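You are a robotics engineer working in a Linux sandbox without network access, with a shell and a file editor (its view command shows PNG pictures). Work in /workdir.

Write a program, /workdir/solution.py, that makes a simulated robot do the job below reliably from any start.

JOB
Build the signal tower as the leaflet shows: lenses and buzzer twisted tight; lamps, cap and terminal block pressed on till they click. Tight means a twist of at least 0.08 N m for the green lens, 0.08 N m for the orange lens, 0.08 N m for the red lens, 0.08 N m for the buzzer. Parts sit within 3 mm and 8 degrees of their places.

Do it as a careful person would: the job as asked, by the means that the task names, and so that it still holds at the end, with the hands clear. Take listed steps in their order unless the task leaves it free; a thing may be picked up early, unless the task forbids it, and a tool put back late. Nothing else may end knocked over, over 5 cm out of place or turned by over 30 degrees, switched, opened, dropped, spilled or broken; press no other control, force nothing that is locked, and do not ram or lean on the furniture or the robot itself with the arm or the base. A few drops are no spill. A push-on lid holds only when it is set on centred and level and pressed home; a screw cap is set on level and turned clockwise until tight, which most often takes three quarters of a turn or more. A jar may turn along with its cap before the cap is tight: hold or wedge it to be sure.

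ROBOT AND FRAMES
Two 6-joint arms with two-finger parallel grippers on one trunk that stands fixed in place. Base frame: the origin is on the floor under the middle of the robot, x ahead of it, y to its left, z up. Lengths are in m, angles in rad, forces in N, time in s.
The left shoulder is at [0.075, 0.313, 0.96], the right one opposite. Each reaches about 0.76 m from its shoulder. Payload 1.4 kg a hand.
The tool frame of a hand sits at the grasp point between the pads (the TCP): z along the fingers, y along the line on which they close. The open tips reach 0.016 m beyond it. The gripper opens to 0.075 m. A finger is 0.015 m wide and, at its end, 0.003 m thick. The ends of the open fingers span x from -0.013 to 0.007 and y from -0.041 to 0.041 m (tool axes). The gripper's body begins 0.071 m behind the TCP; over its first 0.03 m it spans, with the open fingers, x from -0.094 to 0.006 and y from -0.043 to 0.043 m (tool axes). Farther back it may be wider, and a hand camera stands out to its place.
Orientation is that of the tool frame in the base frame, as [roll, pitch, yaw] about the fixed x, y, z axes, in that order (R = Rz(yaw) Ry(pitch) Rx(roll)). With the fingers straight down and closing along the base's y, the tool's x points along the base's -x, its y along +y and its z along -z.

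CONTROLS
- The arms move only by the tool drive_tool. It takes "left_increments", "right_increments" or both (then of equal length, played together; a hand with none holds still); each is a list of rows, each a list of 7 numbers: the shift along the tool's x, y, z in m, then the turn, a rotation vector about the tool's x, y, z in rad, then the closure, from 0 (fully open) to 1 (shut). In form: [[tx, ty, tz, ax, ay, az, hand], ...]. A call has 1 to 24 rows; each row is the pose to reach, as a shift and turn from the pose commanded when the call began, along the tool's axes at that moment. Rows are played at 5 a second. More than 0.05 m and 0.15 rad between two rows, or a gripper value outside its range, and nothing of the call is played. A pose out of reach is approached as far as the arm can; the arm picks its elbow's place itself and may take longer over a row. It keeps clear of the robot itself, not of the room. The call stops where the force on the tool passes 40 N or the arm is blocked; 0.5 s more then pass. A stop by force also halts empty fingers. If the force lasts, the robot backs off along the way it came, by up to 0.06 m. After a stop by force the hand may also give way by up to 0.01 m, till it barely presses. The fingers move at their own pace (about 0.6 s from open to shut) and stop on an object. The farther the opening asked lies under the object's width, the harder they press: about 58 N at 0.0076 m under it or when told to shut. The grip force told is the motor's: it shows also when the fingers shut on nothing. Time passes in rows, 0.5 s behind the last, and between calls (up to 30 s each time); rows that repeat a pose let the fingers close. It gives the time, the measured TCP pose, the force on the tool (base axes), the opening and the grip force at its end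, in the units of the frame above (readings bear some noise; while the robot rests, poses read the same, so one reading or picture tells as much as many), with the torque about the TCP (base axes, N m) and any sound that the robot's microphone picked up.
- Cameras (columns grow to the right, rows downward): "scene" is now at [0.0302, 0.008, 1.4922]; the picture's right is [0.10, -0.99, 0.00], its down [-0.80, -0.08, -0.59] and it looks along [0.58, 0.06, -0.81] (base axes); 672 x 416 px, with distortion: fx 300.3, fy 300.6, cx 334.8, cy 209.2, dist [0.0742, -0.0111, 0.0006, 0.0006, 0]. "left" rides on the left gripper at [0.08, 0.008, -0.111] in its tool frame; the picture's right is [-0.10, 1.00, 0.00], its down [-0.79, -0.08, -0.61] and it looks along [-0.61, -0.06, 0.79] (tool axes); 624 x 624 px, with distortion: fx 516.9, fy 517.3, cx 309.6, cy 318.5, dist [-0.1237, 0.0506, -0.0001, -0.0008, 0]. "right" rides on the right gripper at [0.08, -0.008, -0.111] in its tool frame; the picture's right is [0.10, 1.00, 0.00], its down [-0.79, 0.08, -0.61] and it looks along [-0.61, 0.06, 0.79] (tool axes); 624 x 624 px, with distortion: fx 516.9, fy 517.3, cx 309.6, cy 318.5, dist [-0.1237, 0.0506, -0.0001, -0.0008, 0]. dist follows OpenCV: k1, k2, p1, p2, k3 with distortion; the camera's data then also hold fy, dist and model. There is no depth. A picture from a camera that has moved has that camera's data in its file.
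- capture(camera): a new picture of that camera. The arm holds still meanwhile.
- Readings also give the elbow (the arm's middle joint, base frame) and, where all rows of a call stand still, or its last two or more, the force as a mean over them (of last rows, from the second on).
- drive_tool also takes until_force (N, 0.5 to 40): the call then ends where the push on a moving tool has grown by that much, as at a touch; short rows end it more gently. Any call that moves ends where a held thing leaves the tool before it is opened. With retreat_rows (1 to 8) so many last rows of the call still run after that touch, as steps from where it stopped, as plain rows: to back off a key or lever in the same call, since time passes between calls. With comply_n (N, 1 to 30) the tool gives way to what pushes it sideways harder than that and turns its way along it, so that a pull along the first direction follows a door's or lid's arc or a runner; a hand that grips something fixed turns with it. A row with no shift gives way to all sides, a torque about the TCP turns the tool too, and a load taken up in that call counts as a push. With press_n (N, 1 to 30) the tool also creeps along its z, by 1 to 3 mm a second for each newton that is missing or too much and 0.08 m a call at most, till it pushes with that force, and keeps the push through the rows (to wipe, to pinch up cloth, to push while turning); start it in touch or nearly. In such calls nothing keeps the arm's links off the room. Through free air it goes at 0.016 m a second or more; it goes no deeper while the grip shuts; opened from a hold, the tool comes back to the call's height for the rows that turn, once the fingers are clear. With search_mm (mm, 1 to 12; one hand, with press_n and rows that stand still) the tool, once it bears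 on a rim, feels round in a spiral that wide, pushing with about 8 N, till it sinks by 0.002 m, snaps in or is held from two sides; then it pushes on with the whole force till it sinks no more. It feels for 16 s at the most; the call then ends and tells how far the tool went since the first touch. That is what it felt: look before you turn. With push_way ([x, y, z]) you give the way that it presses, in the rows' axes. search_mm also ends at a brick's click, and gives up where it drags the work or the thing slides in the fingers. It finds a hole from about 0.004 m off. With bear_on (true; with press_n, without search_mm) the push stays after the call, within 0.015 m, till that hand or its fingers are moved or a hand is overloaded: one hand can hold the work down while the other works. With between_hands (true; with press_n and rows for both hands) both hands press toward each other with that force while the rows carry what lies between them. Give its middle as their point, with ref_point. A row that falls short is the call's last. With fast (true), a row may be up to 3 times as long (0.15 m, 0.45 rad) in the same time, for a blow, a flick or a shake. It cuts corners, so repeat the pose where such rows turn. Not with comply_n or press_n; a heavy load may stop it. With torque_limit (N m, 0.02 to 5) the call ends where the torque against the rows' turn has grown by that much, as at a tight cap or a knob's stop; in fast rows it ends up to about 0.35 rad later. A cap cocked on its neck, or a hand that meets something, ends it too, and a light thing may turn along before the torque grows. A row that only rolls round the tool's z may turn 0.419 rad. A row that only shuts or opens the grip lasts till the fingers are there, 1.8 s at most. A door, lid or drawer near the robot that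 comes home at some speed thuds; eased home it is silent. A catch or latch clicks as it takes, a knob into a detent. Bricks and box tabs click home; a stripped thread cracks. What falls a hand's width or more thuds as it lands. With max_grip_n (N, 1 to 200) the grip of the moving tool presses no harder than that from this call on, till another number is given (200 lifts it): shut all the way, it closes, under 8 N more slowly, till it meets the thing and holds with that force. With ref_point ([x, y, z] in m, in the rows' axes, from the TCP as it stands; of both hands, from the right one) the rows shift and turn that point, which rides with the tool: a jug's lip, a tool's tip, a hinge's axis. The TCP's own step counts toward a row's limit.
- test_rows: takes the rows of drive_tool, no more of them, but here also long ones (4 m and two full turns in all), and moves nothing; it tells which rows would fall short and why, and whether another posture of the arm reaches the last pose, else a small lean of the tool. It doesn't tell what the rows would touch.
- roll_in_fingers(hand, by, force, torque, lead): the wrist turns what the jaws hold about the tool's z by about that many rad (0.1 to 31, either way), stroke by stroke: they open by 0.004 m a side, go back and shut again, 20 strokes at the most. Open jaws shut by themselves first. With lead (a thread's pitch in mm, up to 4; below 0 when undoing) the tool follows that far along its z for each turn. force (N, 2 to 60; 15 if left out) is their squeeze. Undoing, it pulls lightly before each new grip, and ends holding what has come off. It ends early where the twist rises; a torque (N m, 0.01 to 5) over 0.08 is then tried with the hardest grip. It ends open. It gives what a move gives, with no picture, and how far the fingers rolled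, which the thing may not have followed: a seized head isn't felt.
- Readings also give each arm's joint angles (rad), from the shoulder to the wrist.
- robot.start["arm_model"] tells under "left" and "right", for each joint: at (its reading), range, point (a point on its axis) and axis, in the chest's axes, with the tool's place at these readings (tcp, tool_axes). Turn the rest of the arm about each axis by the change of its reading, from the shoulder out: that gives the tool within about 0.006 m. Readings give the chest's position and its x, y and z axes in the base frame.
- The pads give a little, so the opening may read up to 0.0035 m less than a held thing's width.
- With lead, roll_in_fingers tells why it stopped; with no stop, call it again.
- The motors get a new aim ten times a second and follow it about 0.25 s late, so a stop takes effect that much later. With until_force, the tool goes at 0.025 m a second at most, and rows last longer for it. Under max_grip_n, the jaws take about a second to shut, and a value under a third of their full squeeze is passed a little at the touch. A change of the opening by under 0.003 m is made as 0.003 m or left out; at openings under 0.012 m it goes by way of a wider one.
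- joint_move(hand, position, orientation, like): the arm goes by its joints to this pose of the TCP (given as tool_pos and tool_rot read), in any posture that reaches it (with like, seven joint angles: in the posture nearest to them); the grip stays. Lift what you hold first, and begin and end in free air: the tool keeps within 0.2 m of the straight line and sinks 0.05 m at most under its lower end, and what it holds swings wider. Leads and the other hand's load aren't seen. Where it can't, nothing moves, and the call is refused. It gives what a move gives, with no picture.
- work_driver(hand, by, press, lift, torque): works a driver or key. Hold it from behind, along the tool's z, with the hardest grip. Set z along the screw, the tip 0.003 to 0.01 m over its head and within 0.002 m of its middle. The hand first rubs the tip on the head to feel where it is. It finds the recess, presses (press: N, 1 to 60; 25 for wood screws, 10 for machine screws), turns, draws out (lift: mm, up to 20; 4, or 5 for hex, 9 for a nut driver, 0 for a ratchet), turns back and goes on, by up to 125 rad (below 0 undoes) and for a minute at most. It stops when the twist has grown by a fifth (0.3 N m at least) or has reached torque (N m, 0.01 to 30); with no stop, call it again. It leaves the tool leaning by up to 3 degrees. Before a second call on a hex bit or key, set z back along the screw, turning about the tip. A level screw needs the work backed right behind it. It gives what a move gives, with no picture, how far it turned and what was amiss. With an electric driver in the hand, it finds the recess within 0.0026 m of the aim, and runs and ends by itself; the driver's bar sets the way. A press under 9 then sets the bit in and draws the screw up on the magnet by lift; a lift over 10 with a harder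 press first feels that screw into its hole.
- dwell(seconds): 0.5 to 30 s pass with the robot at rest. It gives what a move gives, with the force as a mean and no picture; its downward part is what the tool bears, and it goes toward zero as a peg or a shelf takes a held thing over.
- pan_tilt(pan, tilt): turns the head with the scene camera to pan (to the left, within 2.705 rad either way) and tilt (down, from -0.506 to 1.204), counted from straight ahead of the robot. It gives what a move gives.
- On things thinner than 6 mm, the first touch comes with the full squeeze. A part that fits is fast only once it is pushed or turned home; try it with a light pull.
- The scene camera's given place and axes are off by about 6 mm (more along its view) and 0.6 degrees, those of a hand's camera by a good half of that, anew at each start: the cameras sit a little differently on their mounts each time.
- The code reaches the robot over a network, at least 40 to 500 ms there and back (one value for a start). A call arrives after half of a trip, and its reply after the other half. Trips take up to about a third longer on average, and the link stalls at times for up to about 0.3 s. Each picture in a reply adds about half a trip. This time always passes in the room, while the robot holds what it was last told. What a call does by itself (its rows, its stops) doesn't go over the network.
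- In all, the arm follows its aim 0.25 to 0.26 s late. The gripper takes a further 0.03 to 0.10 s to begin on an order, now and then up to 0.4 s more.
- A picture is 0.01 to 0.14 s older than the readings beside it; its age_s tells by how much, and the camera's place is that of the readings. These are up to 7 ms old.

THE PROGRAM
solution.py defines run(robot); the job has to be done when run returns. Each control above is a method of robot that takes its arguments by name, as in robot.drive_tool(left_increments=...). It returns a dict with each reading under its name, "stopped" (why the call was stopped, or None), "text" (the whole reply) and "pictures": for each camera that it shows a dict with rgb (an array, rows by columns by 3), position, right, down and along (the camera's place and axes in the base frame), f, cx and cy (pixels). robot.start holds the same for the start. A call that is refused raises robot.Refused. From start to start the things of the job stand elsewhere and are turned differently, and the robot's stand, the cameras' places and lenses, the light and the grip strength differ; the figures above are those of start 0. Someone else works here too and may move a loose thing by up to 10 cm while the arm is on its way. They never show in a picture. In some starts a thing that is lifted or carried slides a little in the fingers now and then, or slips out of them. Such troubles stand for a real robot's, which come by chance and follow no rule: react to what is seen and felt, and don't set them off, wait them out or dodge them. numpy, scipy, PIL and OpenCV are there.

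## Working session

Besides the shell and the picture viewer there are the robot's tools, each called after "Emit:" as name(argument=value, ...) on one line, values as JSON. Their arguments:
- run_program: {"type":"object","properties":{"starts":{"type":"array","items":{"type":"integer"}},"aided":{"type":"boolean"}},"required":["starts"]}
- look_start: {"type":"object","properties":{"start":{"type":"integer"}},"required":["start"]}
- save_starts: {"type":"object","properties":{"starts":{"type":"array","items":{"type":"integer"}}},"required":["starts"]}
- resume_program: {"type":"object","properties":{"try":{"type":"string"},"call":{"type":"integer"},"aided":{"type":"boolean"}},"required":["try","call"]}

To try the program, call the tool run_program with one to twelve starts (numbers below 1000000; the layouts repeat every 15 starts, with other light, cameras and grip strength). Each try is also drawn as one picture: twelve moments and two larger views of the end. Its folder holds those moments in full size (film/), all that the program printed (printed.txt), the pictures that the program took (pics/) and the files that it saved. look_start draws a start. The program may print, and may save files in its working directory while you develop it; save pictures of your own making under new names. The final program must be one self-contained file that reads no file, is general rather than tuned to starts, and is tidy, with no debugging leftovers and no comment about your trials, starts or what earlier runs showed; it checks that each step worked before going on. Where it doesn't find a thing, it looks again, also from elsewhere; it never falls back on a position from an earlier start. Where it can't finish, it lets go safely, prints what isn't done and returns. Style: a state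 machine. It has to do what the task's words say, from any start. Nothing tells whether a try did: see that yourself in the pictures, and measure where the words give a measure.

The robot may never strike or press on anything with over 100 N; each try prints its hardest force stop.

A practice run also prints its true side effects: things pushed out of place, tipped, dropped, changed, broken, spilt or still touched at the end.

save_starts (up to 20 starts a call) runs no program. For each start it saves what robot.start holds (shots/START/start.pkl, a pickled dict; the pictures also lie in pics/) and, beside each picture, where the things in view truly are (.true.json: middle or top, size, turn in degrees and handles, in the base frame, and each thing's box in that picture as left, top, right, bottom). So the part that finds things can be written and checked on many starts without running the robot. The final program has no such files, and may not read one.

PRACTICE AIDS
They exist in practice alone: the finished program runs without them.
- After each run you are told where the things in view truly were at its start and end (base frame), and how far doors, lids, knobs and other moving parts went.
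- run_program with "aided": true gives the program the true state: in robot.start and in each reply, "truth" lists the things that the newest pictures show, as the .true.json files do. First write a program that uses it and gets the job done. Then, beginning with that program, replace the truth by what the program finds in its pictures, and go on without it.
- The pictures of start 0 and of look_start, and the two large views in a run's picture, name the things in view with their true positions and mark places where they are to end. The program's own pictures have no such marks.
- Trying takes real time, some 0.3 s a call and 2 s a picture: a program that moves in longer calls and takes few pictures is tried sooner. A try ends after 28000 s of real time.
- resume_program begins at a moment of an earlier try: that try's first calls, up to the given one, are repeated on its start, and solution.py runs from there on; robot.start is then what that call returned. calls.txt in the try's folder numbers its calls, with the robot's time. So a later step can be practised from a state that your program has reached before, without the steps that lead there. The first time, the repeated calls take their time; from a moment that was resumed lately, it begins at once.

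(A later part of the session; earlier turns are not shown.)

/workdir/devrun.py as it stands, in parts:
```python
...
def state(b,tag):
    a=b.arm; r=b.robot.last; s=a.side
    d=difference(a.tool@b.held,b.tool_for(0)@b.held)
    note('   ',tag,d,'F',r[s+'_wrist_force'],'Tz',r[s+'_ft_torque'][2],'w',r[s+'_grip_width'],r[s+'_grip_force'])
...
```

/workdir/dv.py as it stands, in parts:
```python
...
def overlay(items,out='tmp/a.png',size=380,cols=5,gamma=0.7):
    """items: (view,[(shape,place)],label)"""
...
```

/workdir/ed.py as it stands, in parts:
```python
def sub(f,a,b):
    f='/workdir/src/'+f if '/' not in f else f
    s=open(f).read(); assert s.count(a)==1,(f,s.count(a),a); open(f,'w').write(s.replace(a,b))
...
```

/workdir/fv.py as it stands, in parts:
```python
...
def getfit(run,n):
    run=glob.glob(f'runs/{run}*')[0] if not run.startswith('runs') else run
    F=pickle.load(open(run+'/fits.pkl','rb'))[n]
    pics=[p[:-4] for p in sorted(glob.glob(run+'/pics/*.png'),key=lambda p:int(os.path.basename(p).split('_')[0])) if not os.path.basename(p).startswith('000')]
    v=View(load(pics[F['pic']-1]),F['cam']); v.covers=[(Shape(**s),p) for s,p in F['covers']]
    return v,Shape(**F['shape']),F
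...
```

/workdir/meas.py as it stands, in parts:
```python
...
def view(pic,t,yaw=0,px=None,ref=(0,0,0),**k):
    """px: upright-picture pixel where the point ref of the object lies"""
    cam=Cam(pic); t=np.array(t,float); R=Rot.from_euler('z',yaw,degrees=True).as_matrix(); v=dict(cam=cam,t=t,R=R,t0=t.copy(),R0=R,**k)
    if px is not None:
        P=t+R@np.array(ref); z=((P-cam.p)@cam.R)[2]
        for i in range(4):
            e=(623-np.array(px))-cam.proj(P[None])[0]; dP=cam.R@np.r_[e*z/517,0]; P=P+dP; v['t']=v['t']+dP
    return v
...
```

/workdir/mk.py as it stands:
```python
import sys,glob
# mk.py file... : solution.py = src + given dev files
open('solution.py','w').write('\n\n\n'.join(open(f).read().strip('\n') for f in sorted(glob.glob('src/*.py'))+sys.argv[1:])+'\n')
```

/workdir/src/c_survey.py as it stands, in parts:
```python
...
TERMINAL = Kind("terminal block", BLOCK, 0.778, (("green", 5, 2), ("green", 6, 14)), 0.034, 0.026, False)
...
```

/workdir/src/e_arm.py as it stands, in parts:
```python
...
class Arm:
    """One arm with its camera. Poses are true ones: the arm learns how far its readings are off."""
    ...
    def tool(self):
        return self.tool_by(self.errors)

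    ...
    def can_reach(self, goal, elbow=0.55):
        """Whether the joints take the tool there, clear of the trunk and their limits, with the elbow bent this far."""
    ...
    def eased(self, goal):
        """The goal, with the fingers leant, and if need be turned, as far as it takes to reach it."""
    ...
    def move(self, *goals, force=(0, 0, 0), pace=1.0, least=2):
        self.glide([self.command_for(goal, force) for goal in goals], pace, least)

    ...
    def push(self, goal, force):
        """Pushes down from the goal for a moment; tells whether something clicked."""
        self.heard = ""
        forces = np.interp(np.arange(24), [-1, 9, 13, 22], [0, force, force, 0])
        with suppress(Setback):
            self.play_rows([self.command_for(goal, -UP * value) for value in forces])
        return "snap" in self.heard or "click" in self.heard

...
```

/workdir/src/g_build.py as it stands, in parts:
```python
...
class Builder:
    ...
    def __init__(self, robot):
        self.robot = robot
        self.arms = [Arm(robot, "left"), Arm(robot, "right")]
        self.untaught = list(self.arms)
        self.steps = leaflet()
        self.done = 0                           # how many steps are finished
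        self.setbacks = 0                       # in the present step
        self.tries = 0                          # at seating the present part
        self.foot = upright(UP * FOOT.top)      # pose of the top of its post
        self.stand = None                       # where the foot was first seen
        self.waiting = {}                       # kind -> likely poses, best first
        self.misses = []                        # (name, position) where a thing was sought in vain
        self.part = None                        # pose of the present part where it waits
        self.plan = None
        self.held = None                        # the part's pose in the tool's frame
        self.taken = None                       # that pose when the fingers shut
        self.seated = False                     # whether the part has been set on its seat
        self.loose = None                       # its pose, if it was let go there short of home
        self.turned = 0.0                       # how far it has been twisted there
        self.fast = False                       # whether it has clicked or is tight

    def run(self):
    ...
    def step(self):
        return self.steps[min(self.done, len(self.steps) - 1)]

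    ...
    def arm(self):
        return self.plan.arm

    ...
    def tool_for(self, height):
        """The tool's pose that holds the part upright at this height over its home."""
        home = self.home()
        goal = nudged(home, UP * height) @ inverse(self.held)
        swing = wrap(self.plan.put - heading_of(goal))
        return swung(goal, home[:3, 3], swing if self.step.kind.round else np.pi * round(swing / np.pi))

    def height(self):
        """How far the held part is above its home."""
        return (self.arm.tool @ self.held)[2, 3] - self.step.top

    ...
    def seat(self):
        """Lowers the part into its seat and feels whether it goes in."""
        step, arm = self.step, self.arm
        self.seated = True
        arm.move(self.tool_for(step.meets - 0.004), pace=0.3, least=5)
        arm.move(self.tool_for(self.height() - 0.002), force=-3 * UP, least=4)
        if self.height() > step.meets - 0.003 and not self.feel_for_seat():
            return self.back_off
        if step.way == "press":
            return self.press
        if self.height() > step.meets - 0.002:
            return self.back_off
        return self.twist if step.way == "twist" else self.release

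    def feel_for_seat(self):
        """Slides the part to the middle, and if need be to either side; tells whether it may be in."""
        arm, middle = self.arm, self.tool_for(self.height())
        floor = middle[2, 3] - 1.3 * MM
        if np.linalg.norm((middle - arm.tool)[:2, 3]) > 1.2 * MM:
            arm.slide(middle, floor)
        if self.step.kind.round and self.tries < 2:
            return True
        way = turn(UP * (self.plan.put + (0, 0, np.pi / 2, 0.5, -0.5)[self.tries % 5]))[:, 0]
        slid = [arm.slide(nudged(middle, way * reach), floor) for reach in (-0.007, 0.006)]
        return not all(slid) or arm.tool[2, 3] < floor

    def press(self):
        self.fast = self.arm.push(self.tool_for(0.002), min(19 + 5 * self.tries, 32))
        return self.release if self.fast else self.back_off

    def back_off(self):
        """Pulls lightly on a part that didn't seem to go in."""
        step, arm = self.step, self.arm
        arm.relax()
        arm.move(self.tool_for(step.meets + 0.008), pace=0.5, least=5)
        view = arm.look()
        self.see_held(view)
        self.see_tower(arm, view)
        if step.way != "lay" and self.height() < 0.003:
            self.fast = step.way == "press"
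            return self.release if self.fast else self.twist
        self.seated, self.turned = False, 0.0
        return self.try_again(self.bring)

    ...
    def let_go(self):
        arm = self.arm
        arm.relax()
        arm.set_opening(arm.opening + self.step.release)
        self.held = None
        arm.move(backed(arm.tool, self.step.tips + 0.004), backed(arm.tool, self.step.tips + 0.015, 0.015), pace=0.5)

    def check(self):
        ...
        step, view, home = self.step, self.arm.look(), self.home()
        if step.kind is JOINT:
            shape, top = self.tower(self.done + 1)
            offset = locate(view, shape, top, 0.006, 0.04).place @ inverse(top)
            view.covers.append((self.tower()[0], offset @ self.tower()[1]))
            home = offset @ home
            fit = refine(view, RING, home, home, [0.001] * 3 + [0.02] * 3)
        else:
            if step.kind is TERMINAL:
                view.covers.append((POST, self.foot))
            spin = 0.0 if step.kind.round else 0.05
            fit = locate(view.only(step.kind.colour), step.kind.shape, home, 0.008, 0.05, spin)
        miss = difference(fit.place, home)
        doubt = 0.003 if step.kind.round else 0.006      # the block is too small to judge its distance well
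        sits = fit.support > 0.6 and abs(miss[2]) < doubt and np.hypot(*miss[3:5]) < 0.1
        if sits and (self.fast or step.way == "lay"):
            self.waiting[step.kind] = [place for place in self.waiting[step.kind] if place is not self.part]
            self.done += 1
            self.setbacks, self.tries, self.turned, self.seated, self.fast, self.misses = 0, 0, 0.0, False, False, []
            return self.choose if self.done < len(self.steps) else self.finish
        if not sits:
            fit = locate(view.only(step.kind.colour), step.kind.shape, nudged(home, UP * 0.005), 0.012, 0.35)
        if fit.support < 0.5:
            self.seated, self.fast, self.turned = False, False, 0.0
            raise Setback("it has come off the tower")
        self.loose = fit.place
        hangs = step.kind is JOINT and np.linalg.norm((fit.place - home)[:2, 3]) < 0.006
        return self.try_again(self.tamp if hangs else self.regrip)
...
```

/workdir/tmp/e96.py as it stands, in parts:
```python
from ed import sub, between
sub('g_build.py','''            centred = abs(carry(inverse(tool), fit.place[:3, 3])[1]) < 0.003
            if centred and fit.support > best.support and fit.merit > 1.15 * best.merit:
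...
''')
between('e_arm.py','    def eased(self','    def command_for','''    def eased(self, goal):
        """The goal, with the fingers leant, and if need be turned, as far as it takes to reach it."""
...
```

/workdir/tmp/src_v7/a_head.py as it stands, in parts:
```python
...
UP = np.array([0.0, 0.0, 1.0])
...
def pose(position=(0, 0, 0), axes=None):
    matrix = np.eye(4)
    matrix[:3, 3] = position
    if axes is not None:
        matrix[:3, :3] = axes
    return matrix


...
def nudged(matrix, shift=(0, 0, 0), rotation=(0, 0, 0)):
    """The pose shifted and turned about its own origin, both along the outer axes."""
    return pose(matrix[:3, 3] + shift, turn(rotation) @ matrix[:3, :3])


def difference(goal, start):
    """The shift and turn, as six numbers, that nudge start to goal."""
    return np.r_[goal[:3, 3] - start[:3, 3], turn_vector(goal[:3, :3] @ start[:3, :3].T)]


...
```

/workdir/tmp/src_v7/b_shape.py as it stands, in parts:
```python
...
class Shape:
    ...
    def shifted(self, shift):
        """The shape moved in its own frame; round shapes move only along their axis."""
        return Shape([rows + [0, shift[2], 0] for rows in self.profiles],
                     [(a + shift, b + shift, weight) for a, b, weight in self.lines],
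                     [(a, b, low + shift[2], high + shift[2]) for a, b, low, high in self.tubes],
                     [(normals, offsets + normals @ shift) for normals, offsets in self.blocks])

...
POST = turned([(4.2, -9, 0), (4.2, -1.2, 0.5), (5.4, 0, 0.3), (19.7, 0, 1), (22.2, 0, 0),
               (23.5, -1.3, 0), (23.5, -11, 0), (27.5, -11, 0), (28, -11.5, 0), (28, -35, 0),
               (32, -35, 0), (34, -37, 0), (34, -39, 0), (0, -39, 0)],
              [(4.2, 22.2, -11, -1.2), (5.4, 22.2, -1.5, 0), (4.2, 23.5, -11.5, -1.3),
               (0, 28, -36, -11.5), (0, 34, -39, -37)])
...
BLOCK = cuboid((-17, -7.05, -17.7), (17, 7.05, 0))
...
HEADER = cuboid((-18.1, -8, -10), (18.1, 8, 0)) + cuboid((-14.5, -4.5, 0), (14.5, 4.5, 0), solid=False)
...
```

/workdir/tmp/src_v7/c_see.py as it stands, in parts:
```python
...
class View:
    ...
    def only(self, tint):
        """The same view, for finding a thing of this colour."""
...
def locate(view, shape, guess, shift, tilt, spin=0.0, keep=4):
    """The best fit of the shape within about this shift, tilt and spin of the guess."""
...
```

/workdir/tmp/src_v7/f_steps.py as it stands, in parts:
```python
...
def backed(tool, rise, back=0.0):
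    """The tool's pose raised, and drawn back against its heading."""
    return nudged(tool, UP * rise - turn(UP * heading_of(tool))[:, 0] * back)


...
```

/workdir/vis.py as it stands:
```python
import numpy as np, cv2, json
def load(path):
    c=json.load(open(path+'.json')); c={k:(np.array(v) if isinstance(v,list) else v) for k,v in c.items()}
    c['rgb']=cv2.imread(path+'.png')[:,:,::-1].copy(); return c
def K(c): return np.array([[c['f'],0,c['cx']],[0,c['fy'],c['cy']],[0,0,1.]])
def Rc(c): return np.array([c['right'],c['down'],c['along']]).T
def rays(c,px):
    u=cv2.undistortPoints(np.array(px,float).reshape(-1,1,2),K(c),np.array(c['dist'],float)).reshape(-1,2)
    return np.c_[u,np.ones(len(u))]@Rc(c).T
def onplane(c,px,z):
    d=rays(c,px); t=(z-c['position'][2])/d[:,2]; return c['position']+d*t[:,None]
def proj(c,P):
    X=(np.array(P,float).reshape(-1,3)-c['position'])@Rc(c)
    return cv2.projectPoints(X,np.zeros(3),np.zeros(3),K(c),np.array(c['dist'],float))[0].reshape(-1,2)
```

```bash
cd /workdir; cat fv.py; python3 fv.py 036_start124 54 55 56; cat src/c_see.py
```

```text
"""fv.py run fit... : overlays; also helpers"""
from dv import *
def getfit(run,n):
    run=glob.glob(f'runs/{run}*')[0] if not run.startswith('runs') else run
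    F=pickle.load(open(run+'/fits.pkl','rb'))[n]
    pics=[p[:-4] for p in sorted(glob.glob(run+'/pics/*.png'),key=lambda p:int(os.path.basename(p).split('_')[0])) if not os.path.basename(p).startswith('000')]
    v=View(load(pics[F['pic']-1]),F['cam']); v.covers=[(Shape(**s),p) for s,p in F['covers']]
    return v,Shape(**F['shape']),F
if __name__=='__main__':
    items=[]
    for n in sys.argv[2:]:
        v,s,F=getfit(sys.argv[1],int(n)); items.append((v,[(s,F['place'])],'%s %s %.2f'%(n,F['who'],F['support'])))
    overlay(items,size=int(os.environ.get('S',380)),cols=int(os.environ.get('C',4)))

# ---------------------------------------------------------------- fitting shapes to pictures

def ramp(values, none, full):
    return np.clip((values - none) / (full - none), 0, 1)


def tints(colours):
    """How well white-balanced colours agree with each tint, from 0 to 1."""
    r, g, b = np.moveaxis(colours + 0.02, -1, 0)
    light = (r + g + b) / 3
    plain = ramp(np.abs(r - b) / light + np.abs(g - b) / light, 0.55, 0.25)
    yellowness = (g - b) / np.maximum(r - b, 0.02)
    return {"green": ramp((g - np.maximum(r, b)) / g, 0.04, 0.22),
            "red": ramp((r - g) / r, 0.2, 0.4) * ramp(yellowness, 0.32, 0.2),
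            "orange": ramp((r - b) / r, 0.45, 0.62) * ramp(yellowness, 0.2, 0.32) * ramp(r - g, 0.1, 0.2),
            "wood": ramp((r - b) / r, 0.2, 0.3) * ramp(yellowness, 0.3, 0.45) * ramp(light, 0.5, 0.7),
            "dark": plain * ramp(light, 0.6, 0.35),
            "black": ramp(light, 0.42, 0.3) * ramp(np.ptp(colours, axis=-1), 0.12, 0.07),
            "plain": plain * ramp(light, 0.4, 0.6),
            "grey": plain * ramp(light, 0.15, 0.3) * ramp(light, 0.9, 0.65),
            "pale": plain * ramp(light, 0.7, 1.15)}


class View:
    """A picture with its lens and the place of its camera."""
    BINS = 12

    def __init__(self, picture, place=None):
        if place is None:
            axes = np.column_stack([picture[name] for name in ("right", "down", "along")])
            place = pose(picture["position"], Rotation.from_matrix(axes).as_matrix())
        self.place = place
        self.focal = np.array([picture["f"], picture.get("fy", picture["f"])])
        self.centre = np.array([picture["cx"], picture["cy"]])
        self.distortion = np.array(picture.get("dist", np.zeros(5)), float)
        self.rgb = np.asarray(picture["rgb"])
        self.image = cv2.GaussianBlur(self.rgb.astype(np.float32), (0, 0), 0.8)
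        self.covers = []      # (shape, pose) of things that may hide what is looked for
        self.mask = None      # where the colour is that of the thing looked for
        self._edge_maps = {}

    def only(self, tint):
        """The same view, for finding a thing of this colour."""
        if tint is None:
            return self
        pixels = self.image[::6, ::6].reshape(-1, 3)
        strength = np.ptp(pixels, axis=1) / (pixels.max(1) + 1)
        white = np.percentile(pixels[strength <= np.percentile(strength, 30)], 75, axis=0)
        black = 0.85 * np.percentile(pixels, 1, axis=0)
        shares = tints(np.maximum(self.image - black, 0) / (white - black))
        likeness = np.maximum(np.minimum(2 * shares[tint], 1), 0.5 * shares["black"])      # shadow hides colour
        view = copy.copy(self)
        view.mask = cv2.dilate(likeness.astype(np.float32), np.ones((5, 5), np.uint8))
        view._edge_maps = {}
        return view

    @property
    def eye(self):
        return self.place[:3, 3]

    def project(self, points):
        local = (np.asarray(points) - self.eye) @ self.place[:3, :3]
        x, y = np.moveaxis(np.clip(local[..., :2] / np.maximum(local[..., 2:], 1e-3), -2, 2), -1, 0)
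        k1, k2, p1, p2, k3 = self.distortion
        r2 = x * x + y * y
        gain = 1 + r2 * (k1 + r2 * (k2 + r2 * k3))
        return np.stack([x * gain + 2 * p1 * x * y + p2 * (r2 + 2 * x * x),
                         y * gain + 2 * p2 * x * y + p1 * (r2 + 2 * y * y)], -1) * self.focal + self.centre

    def inside(self, pixels, border=4):
        size = np.array(self.rgb.shape[1::-1])
        return ((pixels >= border) & (pixels <= size - 1 - border)).all(-1)

    def covered(self, points):
        hidden = np.zeros(len(points), bool)
        for shape, place in self.covers:
            back = inverse(place)
            hidden |= shape.hides(carry(back, points), carry(back, self.eye), 0.7 * MM)
        return hidden

    def sample(self, pixels, image=None):
        pixels = np.atleast_2d(pixels).astype(np.float32)
        grid = pixels if pixels.ndim == 3 else pixels[None]
        values = cv2.remap(self.image if image is None else image, grid[..., 0], grid[..., 1],
                           cv2.INTER_LINEAR, borderMode=cv2.BORDER_REPLICATE)
        return values if pixels.ndim == 3 else values[0]

    def outline(self, shape, place, spacing):
        """The shape's visible edge points (own frame), their pixels, normals and weights."""
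        points, along, weights = shape.edges(carry(inverse(place), self.eye), spacing)
        world = carry(place, points)
        pixels = self.project(world)
        tangent = unit(self.project(carry(place, points + 1e-4 * along)) - pixels)
        seen = self.inside(pixels) & ~self.covered(world)
        return points[seen], pixels[seen], (tangent[:, ::-1] * [1, -1])[seen], weights[seen]

    def fill(self, shape, place):
        """How much of the shape's silhouette has the colour that counts."""
        if self.mask is None:
            return 1.0
        across, up, _ = sight_axes(self, place[:3, 3])
        points = place[:3, 3] + np.mgrid[-60:60:2, -60:60:2].reshape(2, -1).T * MM @ np.array([across, up])
        back = inverse(place)
        points = points[shape.hides(carry(back, 2 * points - self.eye), carry(back, self.eye))]
        pixels = self.project(points[~self.covered(points)])
        return float(self.sample(pixels, self.mask).mean()) if len(pixels) else 0.0

    def edge_maps(self, cell):
        """Edge strength for each direction, on a grid of cells this many pixels wide."""
        if cell not in self._edge_maps:
            image = self.image
            for _ in range(int(np.log2(cell)) - 1):
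                image = cv2.pyrDown(image)
            gx = cv2.Sobel(image, cv2.CV_32F, 1, 0, scale=1 / 8)
            gy = cv2.Sobel(image, cv2.CV_32F, 0, 1, scale=1 / 8)
            xx, xy, yy = (cv2.GaussianBlur(np.einsum("ijk,ijk->ij", a, b), (0, 0), 0.8)
                          for a, b in ((gx, gx), (gx, gy), (gy, gy)))
            mask = 1 if self.mask is None else cv2.resize(self.mask, xx.shape[::-1], interpolation=cv2.INTER_AREA)
            maps = []
            for angle in np.arange(self.BINS) * np.pi / self.BINS:
                c, s = float(np.cos(angle)), float(np.sin(angle))
                across = c * c * xx + 2 * c * s * xy + s * s * yy
                strength = saturate(np.sqrt(np.maximum(across - 8 * (xx + yy - across), 0)))
                maps.append(cv2.pyrDown(strength * (0.3 + 0.7 * mask)))
            self._edge_maps[cell] = np.array(maps)
        return self._edge_maps[cell]

    def nearest_edges(self, pixels, normals, reach):
        """Along each normal: how far off the likeliest edge lies, and how strong it is."""
        steps = np.arange(-reach - 1, reach + 1.01, 0.5)
        line = pixels[:, None] + steps[:, None] * normals[:, None]
        side = (normals[:, ::-1] * [1, -1])[:, None]
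        profile = sum(self.sample(line + k * side) for k in (-1.5, 0, 1.5)) / 3
        slope = np.linalg.norm(profile[:, 2:] - profile[:, :-2], axis=2)
        inner, steps = slope[:, 1:-1], steps[2:-2]
        peak = (inner >= slope[:, 2:]) & (inner > slope[:, :-2])
        merit = peak * saturate(inner) * np.exp(-0.5 * (steps / (0.8 * reach)) ** 2)
        best, row = merit.argmax(1), np.arange(len(pixels))
        a, b, c = (slope[row, best + k] for k in range(3))
        offset = steps[best] + np.clip(0.25 * (a - c) / np.minimum(a - 2 * b + c, -1e-6), -0.5, 0.5)
        return offset, b * (merit.max(1) > 0)


def saturate(slope):
    return slope / (slope + 8.0)


@dataclass
class Fit:
    place: np.ndarray
    score: float       # mean edge strength under the outline
    support: float     # share of the outline that lies on an edge
    count: int

    @property
    def merit(self):
        return self.score * (0.5 + self.support)


def sight_axes(view, point):
    """Unit vectors across (level), up and along the line of sight to a point."""
    along = unit(point - view.eye)
    across = unit(np.cross(along, UP))
    return across, np.cross(across, along), along


def sweep(view, shape, place, cell, steps, counts):
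    """Scores a grid of placings round this one; gives the best shift for each of the others.

    The grid's axes are: across the picture, along the line of sight, two tilts and the spin.
    """
    origin = place[:3, 3]
    across, up, along = sight_axes(view, origin)
    metres = np.linalg.norm(origin - view.eye) / view.focal[0]
    points, _, normals, weights = view.outline(shape, place, (6 + 1.5 * cell) * metres)
    if len(points) < 10:
        return []
    bins = np.round(np.arctan2(normals[:, 1], normals[:, 0]) / np.pi * view.BINS).astype(int) % view.BINS
    grid = np.array(list(itertools.product(*(range(-n, n + 1) for n in counts[1:])))) * steps[1:]
    origins = origin + grid[:, :1] * along
    axes = turn(grid[:, 1:] @ np.array([across, np.cross(UP, across), place[:3, 2]])) @ place[:3, :3]
    pixels = view.project(points @ axes.transpose(0, 2, 1) + origins[:, None])
    radius = counts[0]
    width = 2 * radius + 1
    maps = np.pad(view.edge_maps(cell), ((0, 0), (width, width), (width, width)))
    windows = sliding_window_view(maps, (width, width), axis=(1, 2))
    cells = np.clip(np.round(pixels / cell).astype(int) + width - radius, 0, np.array(windows.shape[2:0:-1]) - 1)
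    shares = (weights / weights.sum()).astype(np.float32)
    scores = np.array([shares @ windows[bins, c[:, 1], c[:, 0]].reshape(len(c), -1) for c in cells])
    offsets = cell * (np.array(np.divmod(scores.argmax(1), width))[::-1].T - radius)
    slopes = (view.project(origin + MM * np.array([across, up])) - view.project(origin)) / MM
    origins = origins + offsets @ np.linalg.inv(slopes) @ np.array([across, up])
    return [(score, pose(*placing)) for score, *placing in zip(scores.max(1), origins, axes)]


def candidates(view, shape, guess, shift, tilt, spin, keep):
    """The best placings of the shape near the guess, by a search from coarse to fine."""
    distance = np.linalg.norm(guess[:3, 3] - view.eye)
    pixels = view.project(carry(guess, shape.edges(carry(inverse(guess), view.eye), 5 * MM)[0]))
    size = np.linalg.norm(pixels - pixels.mean(0), axis=1).max()
    per_pixel = np.array([distance / view.focal[0], 1.5 * distance / size, 2 / size, 2 / size, 1.5 / size])
    extents = np.array([shift, shift, tilt, tilt, spin])
    cell = 2
    while cell < size / 20 and shift > 6 * cell * per_pixel[0]:
        cell *= 2
    counts = np.ceil(extents / (cell * per_pixel) - 0.3).astype(int)
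    beam = [guess]
    while cell >= 2:
        found = [item for place in beam for item in sweep(view, shape, place, cell, cell * per_pixel, counts)
                 if abs(item[1][2, 3] - guess[2, 3]) < 1.1 * shift + 0.005]
        apart = 1.6 * cell * np.repeat(per_pixel[1:3], 3) * [0.5, 0.5, 0.5, 1, 1, 1]
        beam = []
        for _, place in sorted(found, key=lambda item: -item[0])[:10 * keep * cell]:
            if len(beam) < keep * cell // 2 and all(
                    np.linalg.norm(difference(place, other) / apart) > 1 for other in beam):
                beam.append(place)
        counts = np.minimum(counts, 1) * [3, 1, 1, 1, 1]
        cell //= 2
    return beam


def refine(view, shape, place, guess, spread, reaches=(4, 3, 2, 1.5, 1.5)):
    """Pulls the shape onto the picture's edges; spread is how far it may be from the guess."""
    spacing = 4 * np.linalg.norm(place[:3, 3] - view.eye) / view.focal[0]
    for reach in reaches:
        points, pixels, normals, weights = view.outline(shape, place, spacing)
        if len(points) < 20:
            return Fit(place, 0.0, 0.0, len(points))
        offsets, slopes = view.nearest_edges(pixels, normals, reach)
        world = carry(place, points)
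        pull = np.stack([((view.project(world + 1e-5 * axis) - pixels) * normals).sum(1) / 1e-5
                         for axis in np.eye(3)], 1)
        rates = np.hstack([pull, np.cross(world - place[:3, 3], pull)])
        own = np.kron(np.eye(2), place[:3, :3].T)
        prior = own.T @ np.diag(1 / np.square(spread)) @ own
        step = np.zeros(6)
        for _ in range(4):
            trust = weights * saturate(slopes) / (1 + ((rates @ step - offsets) / (0.3 * reach)) ** 2)
            step = np.linalg.solve(rates.T @ (trust[:, None] * rates) + prior,
                                   rates.T @ (trust * offsets) + prior @ difference(guess, place))
        place = nudged(place, step[:3], step[3:])
    close = np.exp(-0.5 * ((rates @ step - offsets) / 0.8) ** 2)
    fill = view.fill(shape, place)
    return Fit(place, fill ** 2 * float(np.average(saturate(slopes) * close, weights=weights)),
               ramp(fill, 0.5, 0.75) * float(np.average((slopes > 2.5) & (close > 0.5), weights=weights)), len(points))


def locate(view, shape, guess, shift, tilt, spin=0.0, keep=4):
    """The best fit of the shape within about this shift, tilt and spin of the guess."""
    spread = np.array([shift / 2] * 3 + [tilt / 2 + 1e-4] * 2 + [spin / 2 + 1e-4])
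    sectors = max(1, int(np.ceil(spin / 0.27)))
    starts = [guess]
    for angle in spin * (2 * np.arange(sectors) + 1 - sectors) / sectors:
        for reach in (shift, shift / 3) if shift > 0.018 else (shift,):
            starts += candidates(view, shape, guess @ upright((0, 0, 0), angle), reach, tilt, spin / sectors, keep)
    fits = [refine(view, shape, start, guess, spread) for start in starts]
    most = max(fit.count for fit in fits)
    return max(fits, key=lambda fit: fit.merit * min(1.0, fit.count / (0.85 * most + 1)))
```

View /workdir/tmp/a.png

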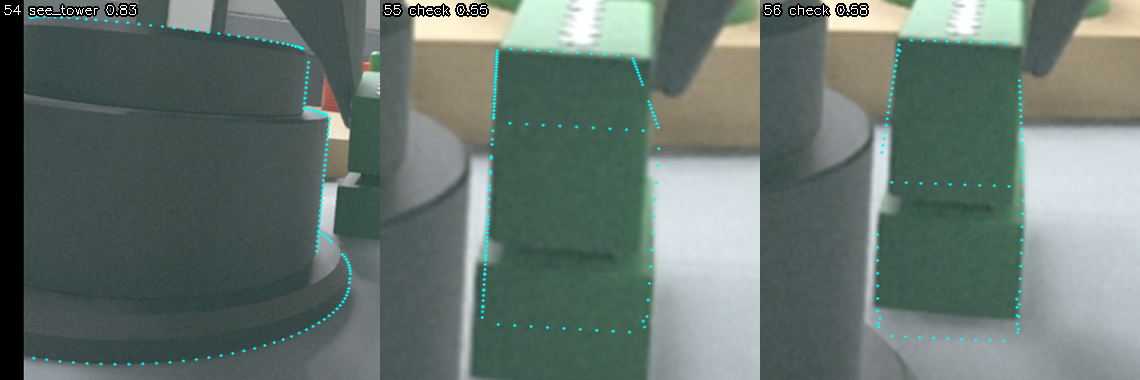

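```bash
cd /workdir; cat dv.py | head -30; cat > t61.py <<'E'
from fv import *
from multiprocessing import Pool
def one(run):
    try: F=pickle.load(open(run+'/fits.pkl','rb'))
    except Exception: return []
    out=[]
    for f in F:
        if f['who']=='check' and f['step']==0 and f['args'] and f['args'][0]==0.008:
            v,s,_=getfit(run,f['n'])
            w=v.only('green')
            a=locate(w,BLOCK,f['guess'],0.008,0.05,0.05)
            b=locate(w,BLOCK+HEADER.shifted(-0.018*UP),f['guess'],0.008,0.05,0.05)
            out.append((run,f['n'],a.support,difference(a.place,f['guess']),b.support,difference(b.place,f['guess'])))
    return out
runs=sorted(glob.glob('runs/03[03456]_*'))
with Pool(4) as p:
    R=[r for o in p.map(one,runs) for r in o]
for r in R:
    print(r[0][5:],r[1],'%.2f'%r[2],(r[3][:3]*1e3).round(1),'%.2f'%np.hypot(*r[3][3:5]),'| %.2f'%r[4],(r[5][:3]*1e3).round(1),'%.2f'%np.hypot(*r[5][3:5]))
E
python3 mk.py; python3 t61.py
```

```text
"""dev helpers around the sources"""
import os
os.environ["OPENBLAS_NUM_THREADS"]="1"
import glob,pickle,json,sys,time
for _f in sorted(glob.glob('/workdir/src/*.py')): exec(compile(open(_f).read(),_f,'exec'))
np.set_printoptions(precision=2,suppress=True,linewidth=170)
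from vis import load
def overlay(items,out='tmp/a.png',size=380,cols=5,gamma=0.7):
    """items: (view,[(shape,place)],label)"""
    ims=[]
    for v,things,label in items:
        px=[v.outline(s,p,1.5*MM)[1] for s,p in things]; allp=np.vstack(px+[v.project(things[0][1][:3,3])[None]])
        im=(255*(v.rgb[:,:,::-1]/255.)**gamma).astype('u1'); c=(allp.min(0)+allp.max(0))/2; h=np.ptp(allp,axis=0).max()/2+15; k=size/2/h
        if v.rgb.shape[0]==v.rgb.shape[1]: k=-k
        M=np.array([[k,0,size/2-k*c[0]],[0,k,size/2-k*c[1]]]); im=cv2.warpAffine(im,M,(size,size),flags=cv2.INTER_CUBIC)
        for p,col in zip(px,[(255,255,0),(255,0,255),(0,255,255)]*3):
            for q in p@M[:,:2].T+M[:,2]: cv2.circle(im,(int(q[0]*16),int(q[1]*16)),13,col,-1,cv2.LINE_AA,4)
        cv2.putText(im,label,(3,14),0,0.45,(0,0,0),3); cv2.putText(im,label,(3,14),0,0.45,(255,255,255),1); ims.append(im)
    while len(ims)%cols and len(ims)>cols: ims.append(ims[0]*0)
    cv2.imwrite(out,np.vstack([np.hstack(ims[i:i+cols]) for i in range(0,len(ims),cols)]))
def show(d): return '%s mm %s deg'%(np.round(d[:3]*1e3,1),np.round(np.degrees(d[3:]),1))
033_start100 19 0.88 [1.1 5.1 3.3] 0.03 | 0.83 [0.9 1.5 0.4] 0.01
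033_start101 19 0.86 [ 1.6  1.  -0. ] 0.00 | 0.81 [1.1 0.5 0.2] 0.01
033_start102 25 0.80 [1.4 0.7 0.3] 0.02 | 0.80 [1.6 1.1 0.1] 0.02
033_start103 22 0.97 [1.4 0.9 0.1] 0.00 | 0.90 [0.9 0.5 0.2] 0.00
033_start104 22 0.79 [0.2 0.2 1.7] 0.03 | 0.83 [ 1.7 -0.5  0.1] 0.01
033_start105 25 0.97 [1.1 0.8 0.9] 0.03 | 0.79 [0.6 1.  1. ] 0.01
033_start106 19 0.78 [0.5 0.8 1.1] 0.03 | 0.79 [1.2 1.  0.7] 0.02
033_start107 22 0.81 [ 1.  -0.1  0.9] 0.02 | 0.79 [ 1.5 -0.3  0.5] 0.02
033_start96 22 0.93 [ 1.7  0.7 -0.6] 0.00 | 0.77 [ 0.9  0.5 -0.2] 0.01
033_start97 25 0.79 [ 0.5 -0.1  0.8] 0.00 | 0.87 [ 1.2 -0.6  0.4] 0.01
033_start98 22 0.89 [ 0.3  0.1 -0.5] 0.02 | 0.86 [ 0.3  0.4 -0.6] 0.03
033_start99 19 0.78 [-0.   0.2  0.1] 0.01 | 0.79 [-0.2  0.4 -0. ] 0.01
034_start108 22 0.91 [ 2.1  0.2 -0.3] 0.01 | 0.77 [ 1.5  0.2 -0.2] 0.01
034_start109 19 0.81 [ 1.3  2.4 -0.3] 0.01 | 0.85 [ 0.2 -1.2  0.8] 0.02
034_start110 19 0.82 [0.3 2.1 1.4] 0.03 | 0.91 [-0.1 -1.3 -1.8] 0.02
034_start111 22 0.89 [ 2.2  0.1 -0.6] 0.00 | 0.77 [ 1.4  0.  -0.3] 0.01
034_start112 22 0.75 [-1.2  0.7  2.1] 0.03 | 0.77 [ 1.3 -1.2  0.3] 0.04
034_start113 19 0.84 [ 0.2  0.9 -0.3] 0.02 | 0.84 [ 0.2  1.1 -0.5] 0.03
034_start114 22 0.70 [ 0.1 -0.  -0.5] 0.01 | 0.80 [-0.   0.2 -0.6] 0.03
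034_start115 19 0.94 [ 0.3 -1.2 -1.4] 0.01 | 0.89 [ 0.2 -0.9 -1.8] 0.02
034_start116 25 0.94 [0.8 1.2 0.3] 0.02 | 0.88 [0.9 1.4 0.1] 0.02
034_start117 22 0.89 [0.7 1.4 0.4] 0.02 | 0.84 [0.9 1.7 0.2] 0.02
034_start118 19 0.96 [1.3 1.1 0.1] 0.02 | 0.86 [0.3 0.4 0.4] 0.00
034_start119 19 0.91 [-1.9  1.6  3.3] 0.01 | 0.93 [ 2.  -0.1 -0.1] 0.01
035_start120 22 0.87 [ 0.4 -0.4  0.5] 0.04 | 0.88 [ 0.7 -0.5  0.4] 0.01
035_start121 22 0.97 [1.4 0.2 0.5] 0.02 | 0.86 [1.8 0.3 0.3] 0.01
035_start122 28 0.72 [0.7 0.2 0.7] 0.01 | 0.78 [ 1.5 -0.1  0.2] 0.02
035_start123 31 0.95 [ 1.6 -0.   0.1] 0.03 | 0.84 [0.7 0.  0.4] 0.01
035_start125 22 0.86 [0.3 3.  2.5] 0.01 | 0.89 [-0.1 -0.5  0.2] 0.02
035_start126 19 0.97 [ 2.   0.7 -0.5] 0.01 | 0.82 [ 1.4  0.6 -0.3] 0.01
035_start127 22 0.83 [-0.4  0.3  1.8] 0.04 | 0.87 [ 1.3 -1.   0.6] 0.03
035_start128 19 0.87 [-0.2  0.6  0.2] 0.02 | 0.87 [-0.2  0.8  0. ] 0.03
035_start129 22 0.78 [ 0.5 -0.4  0.1] 0.02 | 0.80 [ 0.5 -0.2  0. ] 0.02
035_start130 25 0.93 [ 0.2 -1.7 -1.2] 0.02 | 0.89 [0.6 1.6 1.4] 0.02
035_start131 22 0.85 [ 3.5 -1.8 -1.2] 0.01 | 0.78 [ 3.8 -2.1 -1.3] 0.00
036_start124 55 0.55 [-3.3 -6.1 -3.2] 0.01 | 0.65 [0.8 1.7 1.5] 0.01
036_start132 22 0.89 [1.  1.  0.5] 0.02 | 0.83 [1.2 1.3 0.3] 0.02
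036_start133 22 0.96 [ 1.3 -0.2 -0.1] 0.00 | 0.89 [ 0.7 -0.7  0.1] 0.00
036_start134 22 0.87 [ 0.8 -0.   0.7] 0.01 | 0.88 [ 1.1 -0.1  0.4] 0.01
036_start135 25 0.85 [ 1.9 -0.4  0.5] 0.01 | 0.80 [ 1.2 -0.1  0.7] 0.01
036_start136 22 0.95 [1.6 0.1 0.3] 0.02 | 0.82 [1.8 0.2 0.2] 0.02
036_start137 19 0.76 [-0.9  0.1  2.3] 0.03 | 0.75 [ 1.4 -0.4  0.7] 0.01
036_start138 22 0.98 [ 3.  -0.1 -0.4] 0.01 | 0.91 [ 2.1 -0.  -0.1] 0.00
036_start139 28 0.87 [ 1.5  1.9 -0.2] 0.01 | 0.79 [1.2 0.9 0.2] 0.01
036_start140 22 0.88 [-0.   0.5  1.3] 0.04 | 0.84 [-0.1 -0.4  0.5] 0.03
036_start141 19 0.93 [ 3.4  0.7 -1. ] 0.01 | 0.78 [ 3.1  0.7 -0.8] 0.00
036_start142 31 0.71 [-0.7  0.2  1.6] 0.01 | 0.71 [ 1.1 -1.1  0.1] 0.01
```

```bash
cd /workdir; cat > t62.py <<'E'
from fv import *
items=[]
for run,n in (('036_start124',55),('034_start109',19),('036_start139',28),('034_start119',19),('036_start142',31)):
    v,s,F=getfit(run,n); s=BLOCK+HEADER.shifted(-0.018*UP)
    b=locate(v.only('green'),s,F['guess'],0.008,0.05,0.05)
    items.append((v,[(s,b.place)],run[4:]))
overlay(items,size=300,cols=5)
E
python3 t62.py
```

```text
(no output)
```

View /workdir/tmp/a.png

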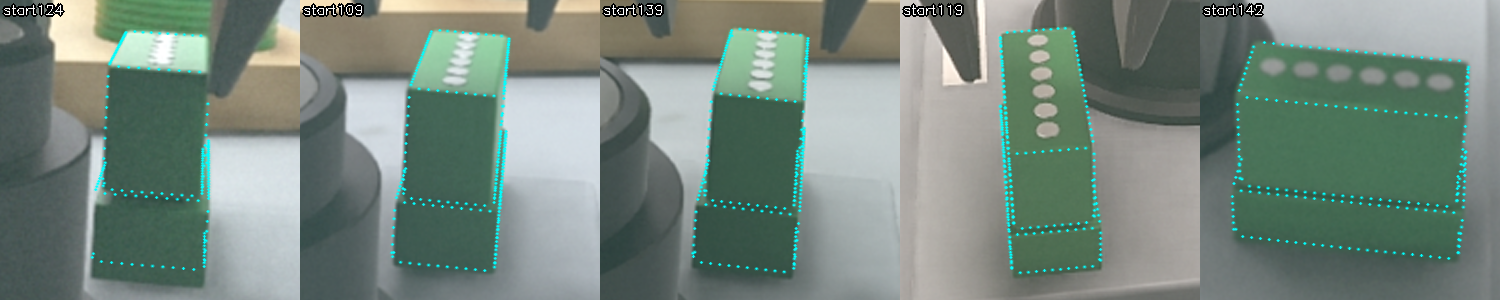

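```bash
cd /workdir; cp -r src tmp/src_v8; cat > tmp/e97.py <<'E'
from ed import *
sub('e_arm.py','''        """Pushes down from the goal for a moment; tells whether something clicked."""
        self.heard = ""
''','''        """Pushes down from the goal for a moment; tells whether a click has been heard."""
''')
sub('g_build.py','''        self.seated = True
        arm.move(self.tool_for(step.meets - 0.004), pace=0.3, least=5)
        arm.move(self.tool_for(self.height() - 0.002), force=-3 * UP, least=4)
        if self.height() > step.meets - 0.003 and not self.feel_for_seat():
            return self.back_off
''','''        self.seated, arm.heard = True, ""
        arm.move(self.tool_for(step.meets - 0.004), pace=0.3, least=5)
        arm.move(self.tool_for(self.height() - 0.002), force=-3 * UP, least=4)
        self.work_in(self.tool_for(self.height()))
        if self.height() > step.meets - 0.003 and not self.feel_for_seat():
            return self.back_off
        self.work_in(pose(arm.tool[:3, 3], self.tool_for(0)[:3, :3]))
''')
sub('g_build.py','''    def feel_for_seat(self):''','''    def work_in(self, tool):
        """Rocks the block about this pose if it stands on its header or sticks in its mouth."""
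        if self.step.kind is TERMINAL and self.height() > 0.0025:
            self.arm.rock(nudged(tool, -UP * 0.001), (tool @ self.held)[:3, 3])

    def feel_for_seat(self):''')
sub('g_build.py','''min(19 + 5 * self.tries, 32))''','''min(19 + 5 * (self.tries + self.pulls), 32))''')
sub('g_build.py','''        if step.way != "lay" and self.height() < 0.003:
            self.fast = step.way == "press"
            return self.release if self.fast else self.twist
''','''        if step.way == "twist" and self.height() < 0.003:
            return self.twist
        if step.way == "press" and self.height() < 0.003:      # home without a click, or wedged just short of it
            self.pulls += 1
            self.fast = self.pulls > 2
            return self.release if self.fast else self.press
''')
sub('g_build.py','''        self.turned = 0.0                       # how far it has been twisted there
''','''        self.turned = 0.0                       # how far it has been twisted there
        self.pulls = 0                          # how many light pulls it has withstood there
''')
sub('g_build.py','''            self.setbacks, self.tries, self.turned, self.seated, self.fast, self.misses = 0, 0, 0.0, False, False, []
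''','''            self.setbacks, self.tries, self.pulls, self.turned = 0, 0, 0, 0.0
            self.seated, self.fast, self.misses = False, False, []
''')
sub('g_build.py','''        else:
            if step.kind is TERMINAL:
                view.covers.append((POST, self.foot))
            spin = 0.0 if step.kind.round else 0.05
            fit = locate(view.only(step.kind.colour), step.kind.shape, home, 0.008, 0.05, spin)
        miss = difference(fit.place, home)
        doubt = 0.003 if step.kind.round else 0.006      # the block is too small to judge its distance well
        sits = fit.support > 0.6 and abs(miss[2]) < doubt and np.hypot(*miss[3:5]) < 0.1
''','''        elif step.kind is TERMINAL:
            view.covers.append((POST, self.foot))
            fit = locate(view.only(step.kind.colour), BLOCK + HEADER.shifted(-UP * 0.018), home, 0.008, 0.05, 0.05)
        else:
            fit = locate(view.only(step.kind.colour), step.kind.shape, home, 0.008, 0.05)
        miss = difference(fit.place, home)
        doubt = 0.003 if step.kind.round else 0.005      # the block is too small to judge its distance well
        sits = fit.support > 0.55 + 0.05 * step.kind.round and abs(miss[2]) < doubt and np.hypot(*miss[3:5]) < 0.1
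''')
sub('g_build.py','''        arm.move(backed(arm.tool, self.step.tips + 0.004), backed(arm.tool, self.step.tips + 0.015, 0.015), pace=0.5)
''','''        way = backed(arm.tool, self.step.tips + 0.004), backed(arm.tool, self.step.tips + 0.015, 0.015)
        arm.move(*(goal if arm.can_reach(goal, 0.3) else arm.eased(goal) for goal in way), pace=0.5)
''')
E
PYTHONPATH=. python3 tmp/e97.py
sed -i 's/fit.support > 0.55 + 0.05 \* step.kind.round and/fit.support > 0.6 and/' src/g_build.py
cat >> devrun.py <<'E'

_rock=Arm.rock
def rock(self,goal,centre):
    state(B,'before rock'); _rock(self,goal,centre); state(B,'rock '+self.heard)
Arm.rock=rock
E
python3 mk.py devrun.py; python3 -c "import solution"; awk 'length>120' src/*.py; cat src/d_chain.py
```

```text
# ---------------------------------------------------------------- the arms

class Chain:
    """The six joints of one arm, as the robot's own model gives them."""
    MIDDLE = np.array([0.0, 0.7, 1.5, 0.94, 1.57, 0.0])      # ahead, with the fingers straight down

    def __init__(self, start, side):
        model = start["arm_model"][side]
        chest = pose(start["chest position"], np.transpose(start["chest axes"]))
        self.joints = joints = [i for i, (low, high) in enumerate(model["range"]) if high > low]
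        self.rest = np.array(model["at"])[joints]
        self.low, self.high = np.array(model["range"])[joints].T
        self.points = carry(chest, np.array(model["point"])[joints])
        self.axes = unit(np.array(model["axis"])[joints] @ chest[:3, :3].T)
        self.tool = chest @ pose(model["tcp"], Rotation.from_matrix(np.transpose(model["tool_axes"])).as_matrix())

    def frames(self, angles):
        """The tool's pose, and how fast each joint shifts and turns it."""
        moved, points, axes = np.eye(4), [], []
        for point, axis, angle in zip(self.points, self.axes, angles - self.rest):
            points.append(carry(moved, point))
            axes.append(moved[:3, :3] @ axis)
            swing = turn(axis * angle)
            moved = moved @ pose(point - swing @ point, swing)
        tool = moved @ self.tool
        return tool, np.hstack([np.cross(axes, tool[:3, 3] - points), axes]).T

    def place(self, angles):
        return self.frames(angles)[0]

    def solve(self, goal, near=None):
        """The joint angles for a pose, or None where it is out of reach."""
        angles = self.MIDDLE if near is None else near
        for _ in range(25):
            tool, rates = self.frames(angles)
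            miss = difference(goal, tool)
            if np.abs(miss).max() < 1e-6:
                return angles
            step = rates.T @ np.linalg.solve(rates @ rates.T + 1e-6 * np.eye(6), miss)
            angles = np.clip(angles + step * min(1.0, 0.5 / np.abs(step).max()), self.low, self.high)
        return None

    def bearing(self, point):
        """The heading from the arm's base to a point."""
        return float(np.arctan2(*(point[:2] - self.points[0, :2])[::-1]))
```

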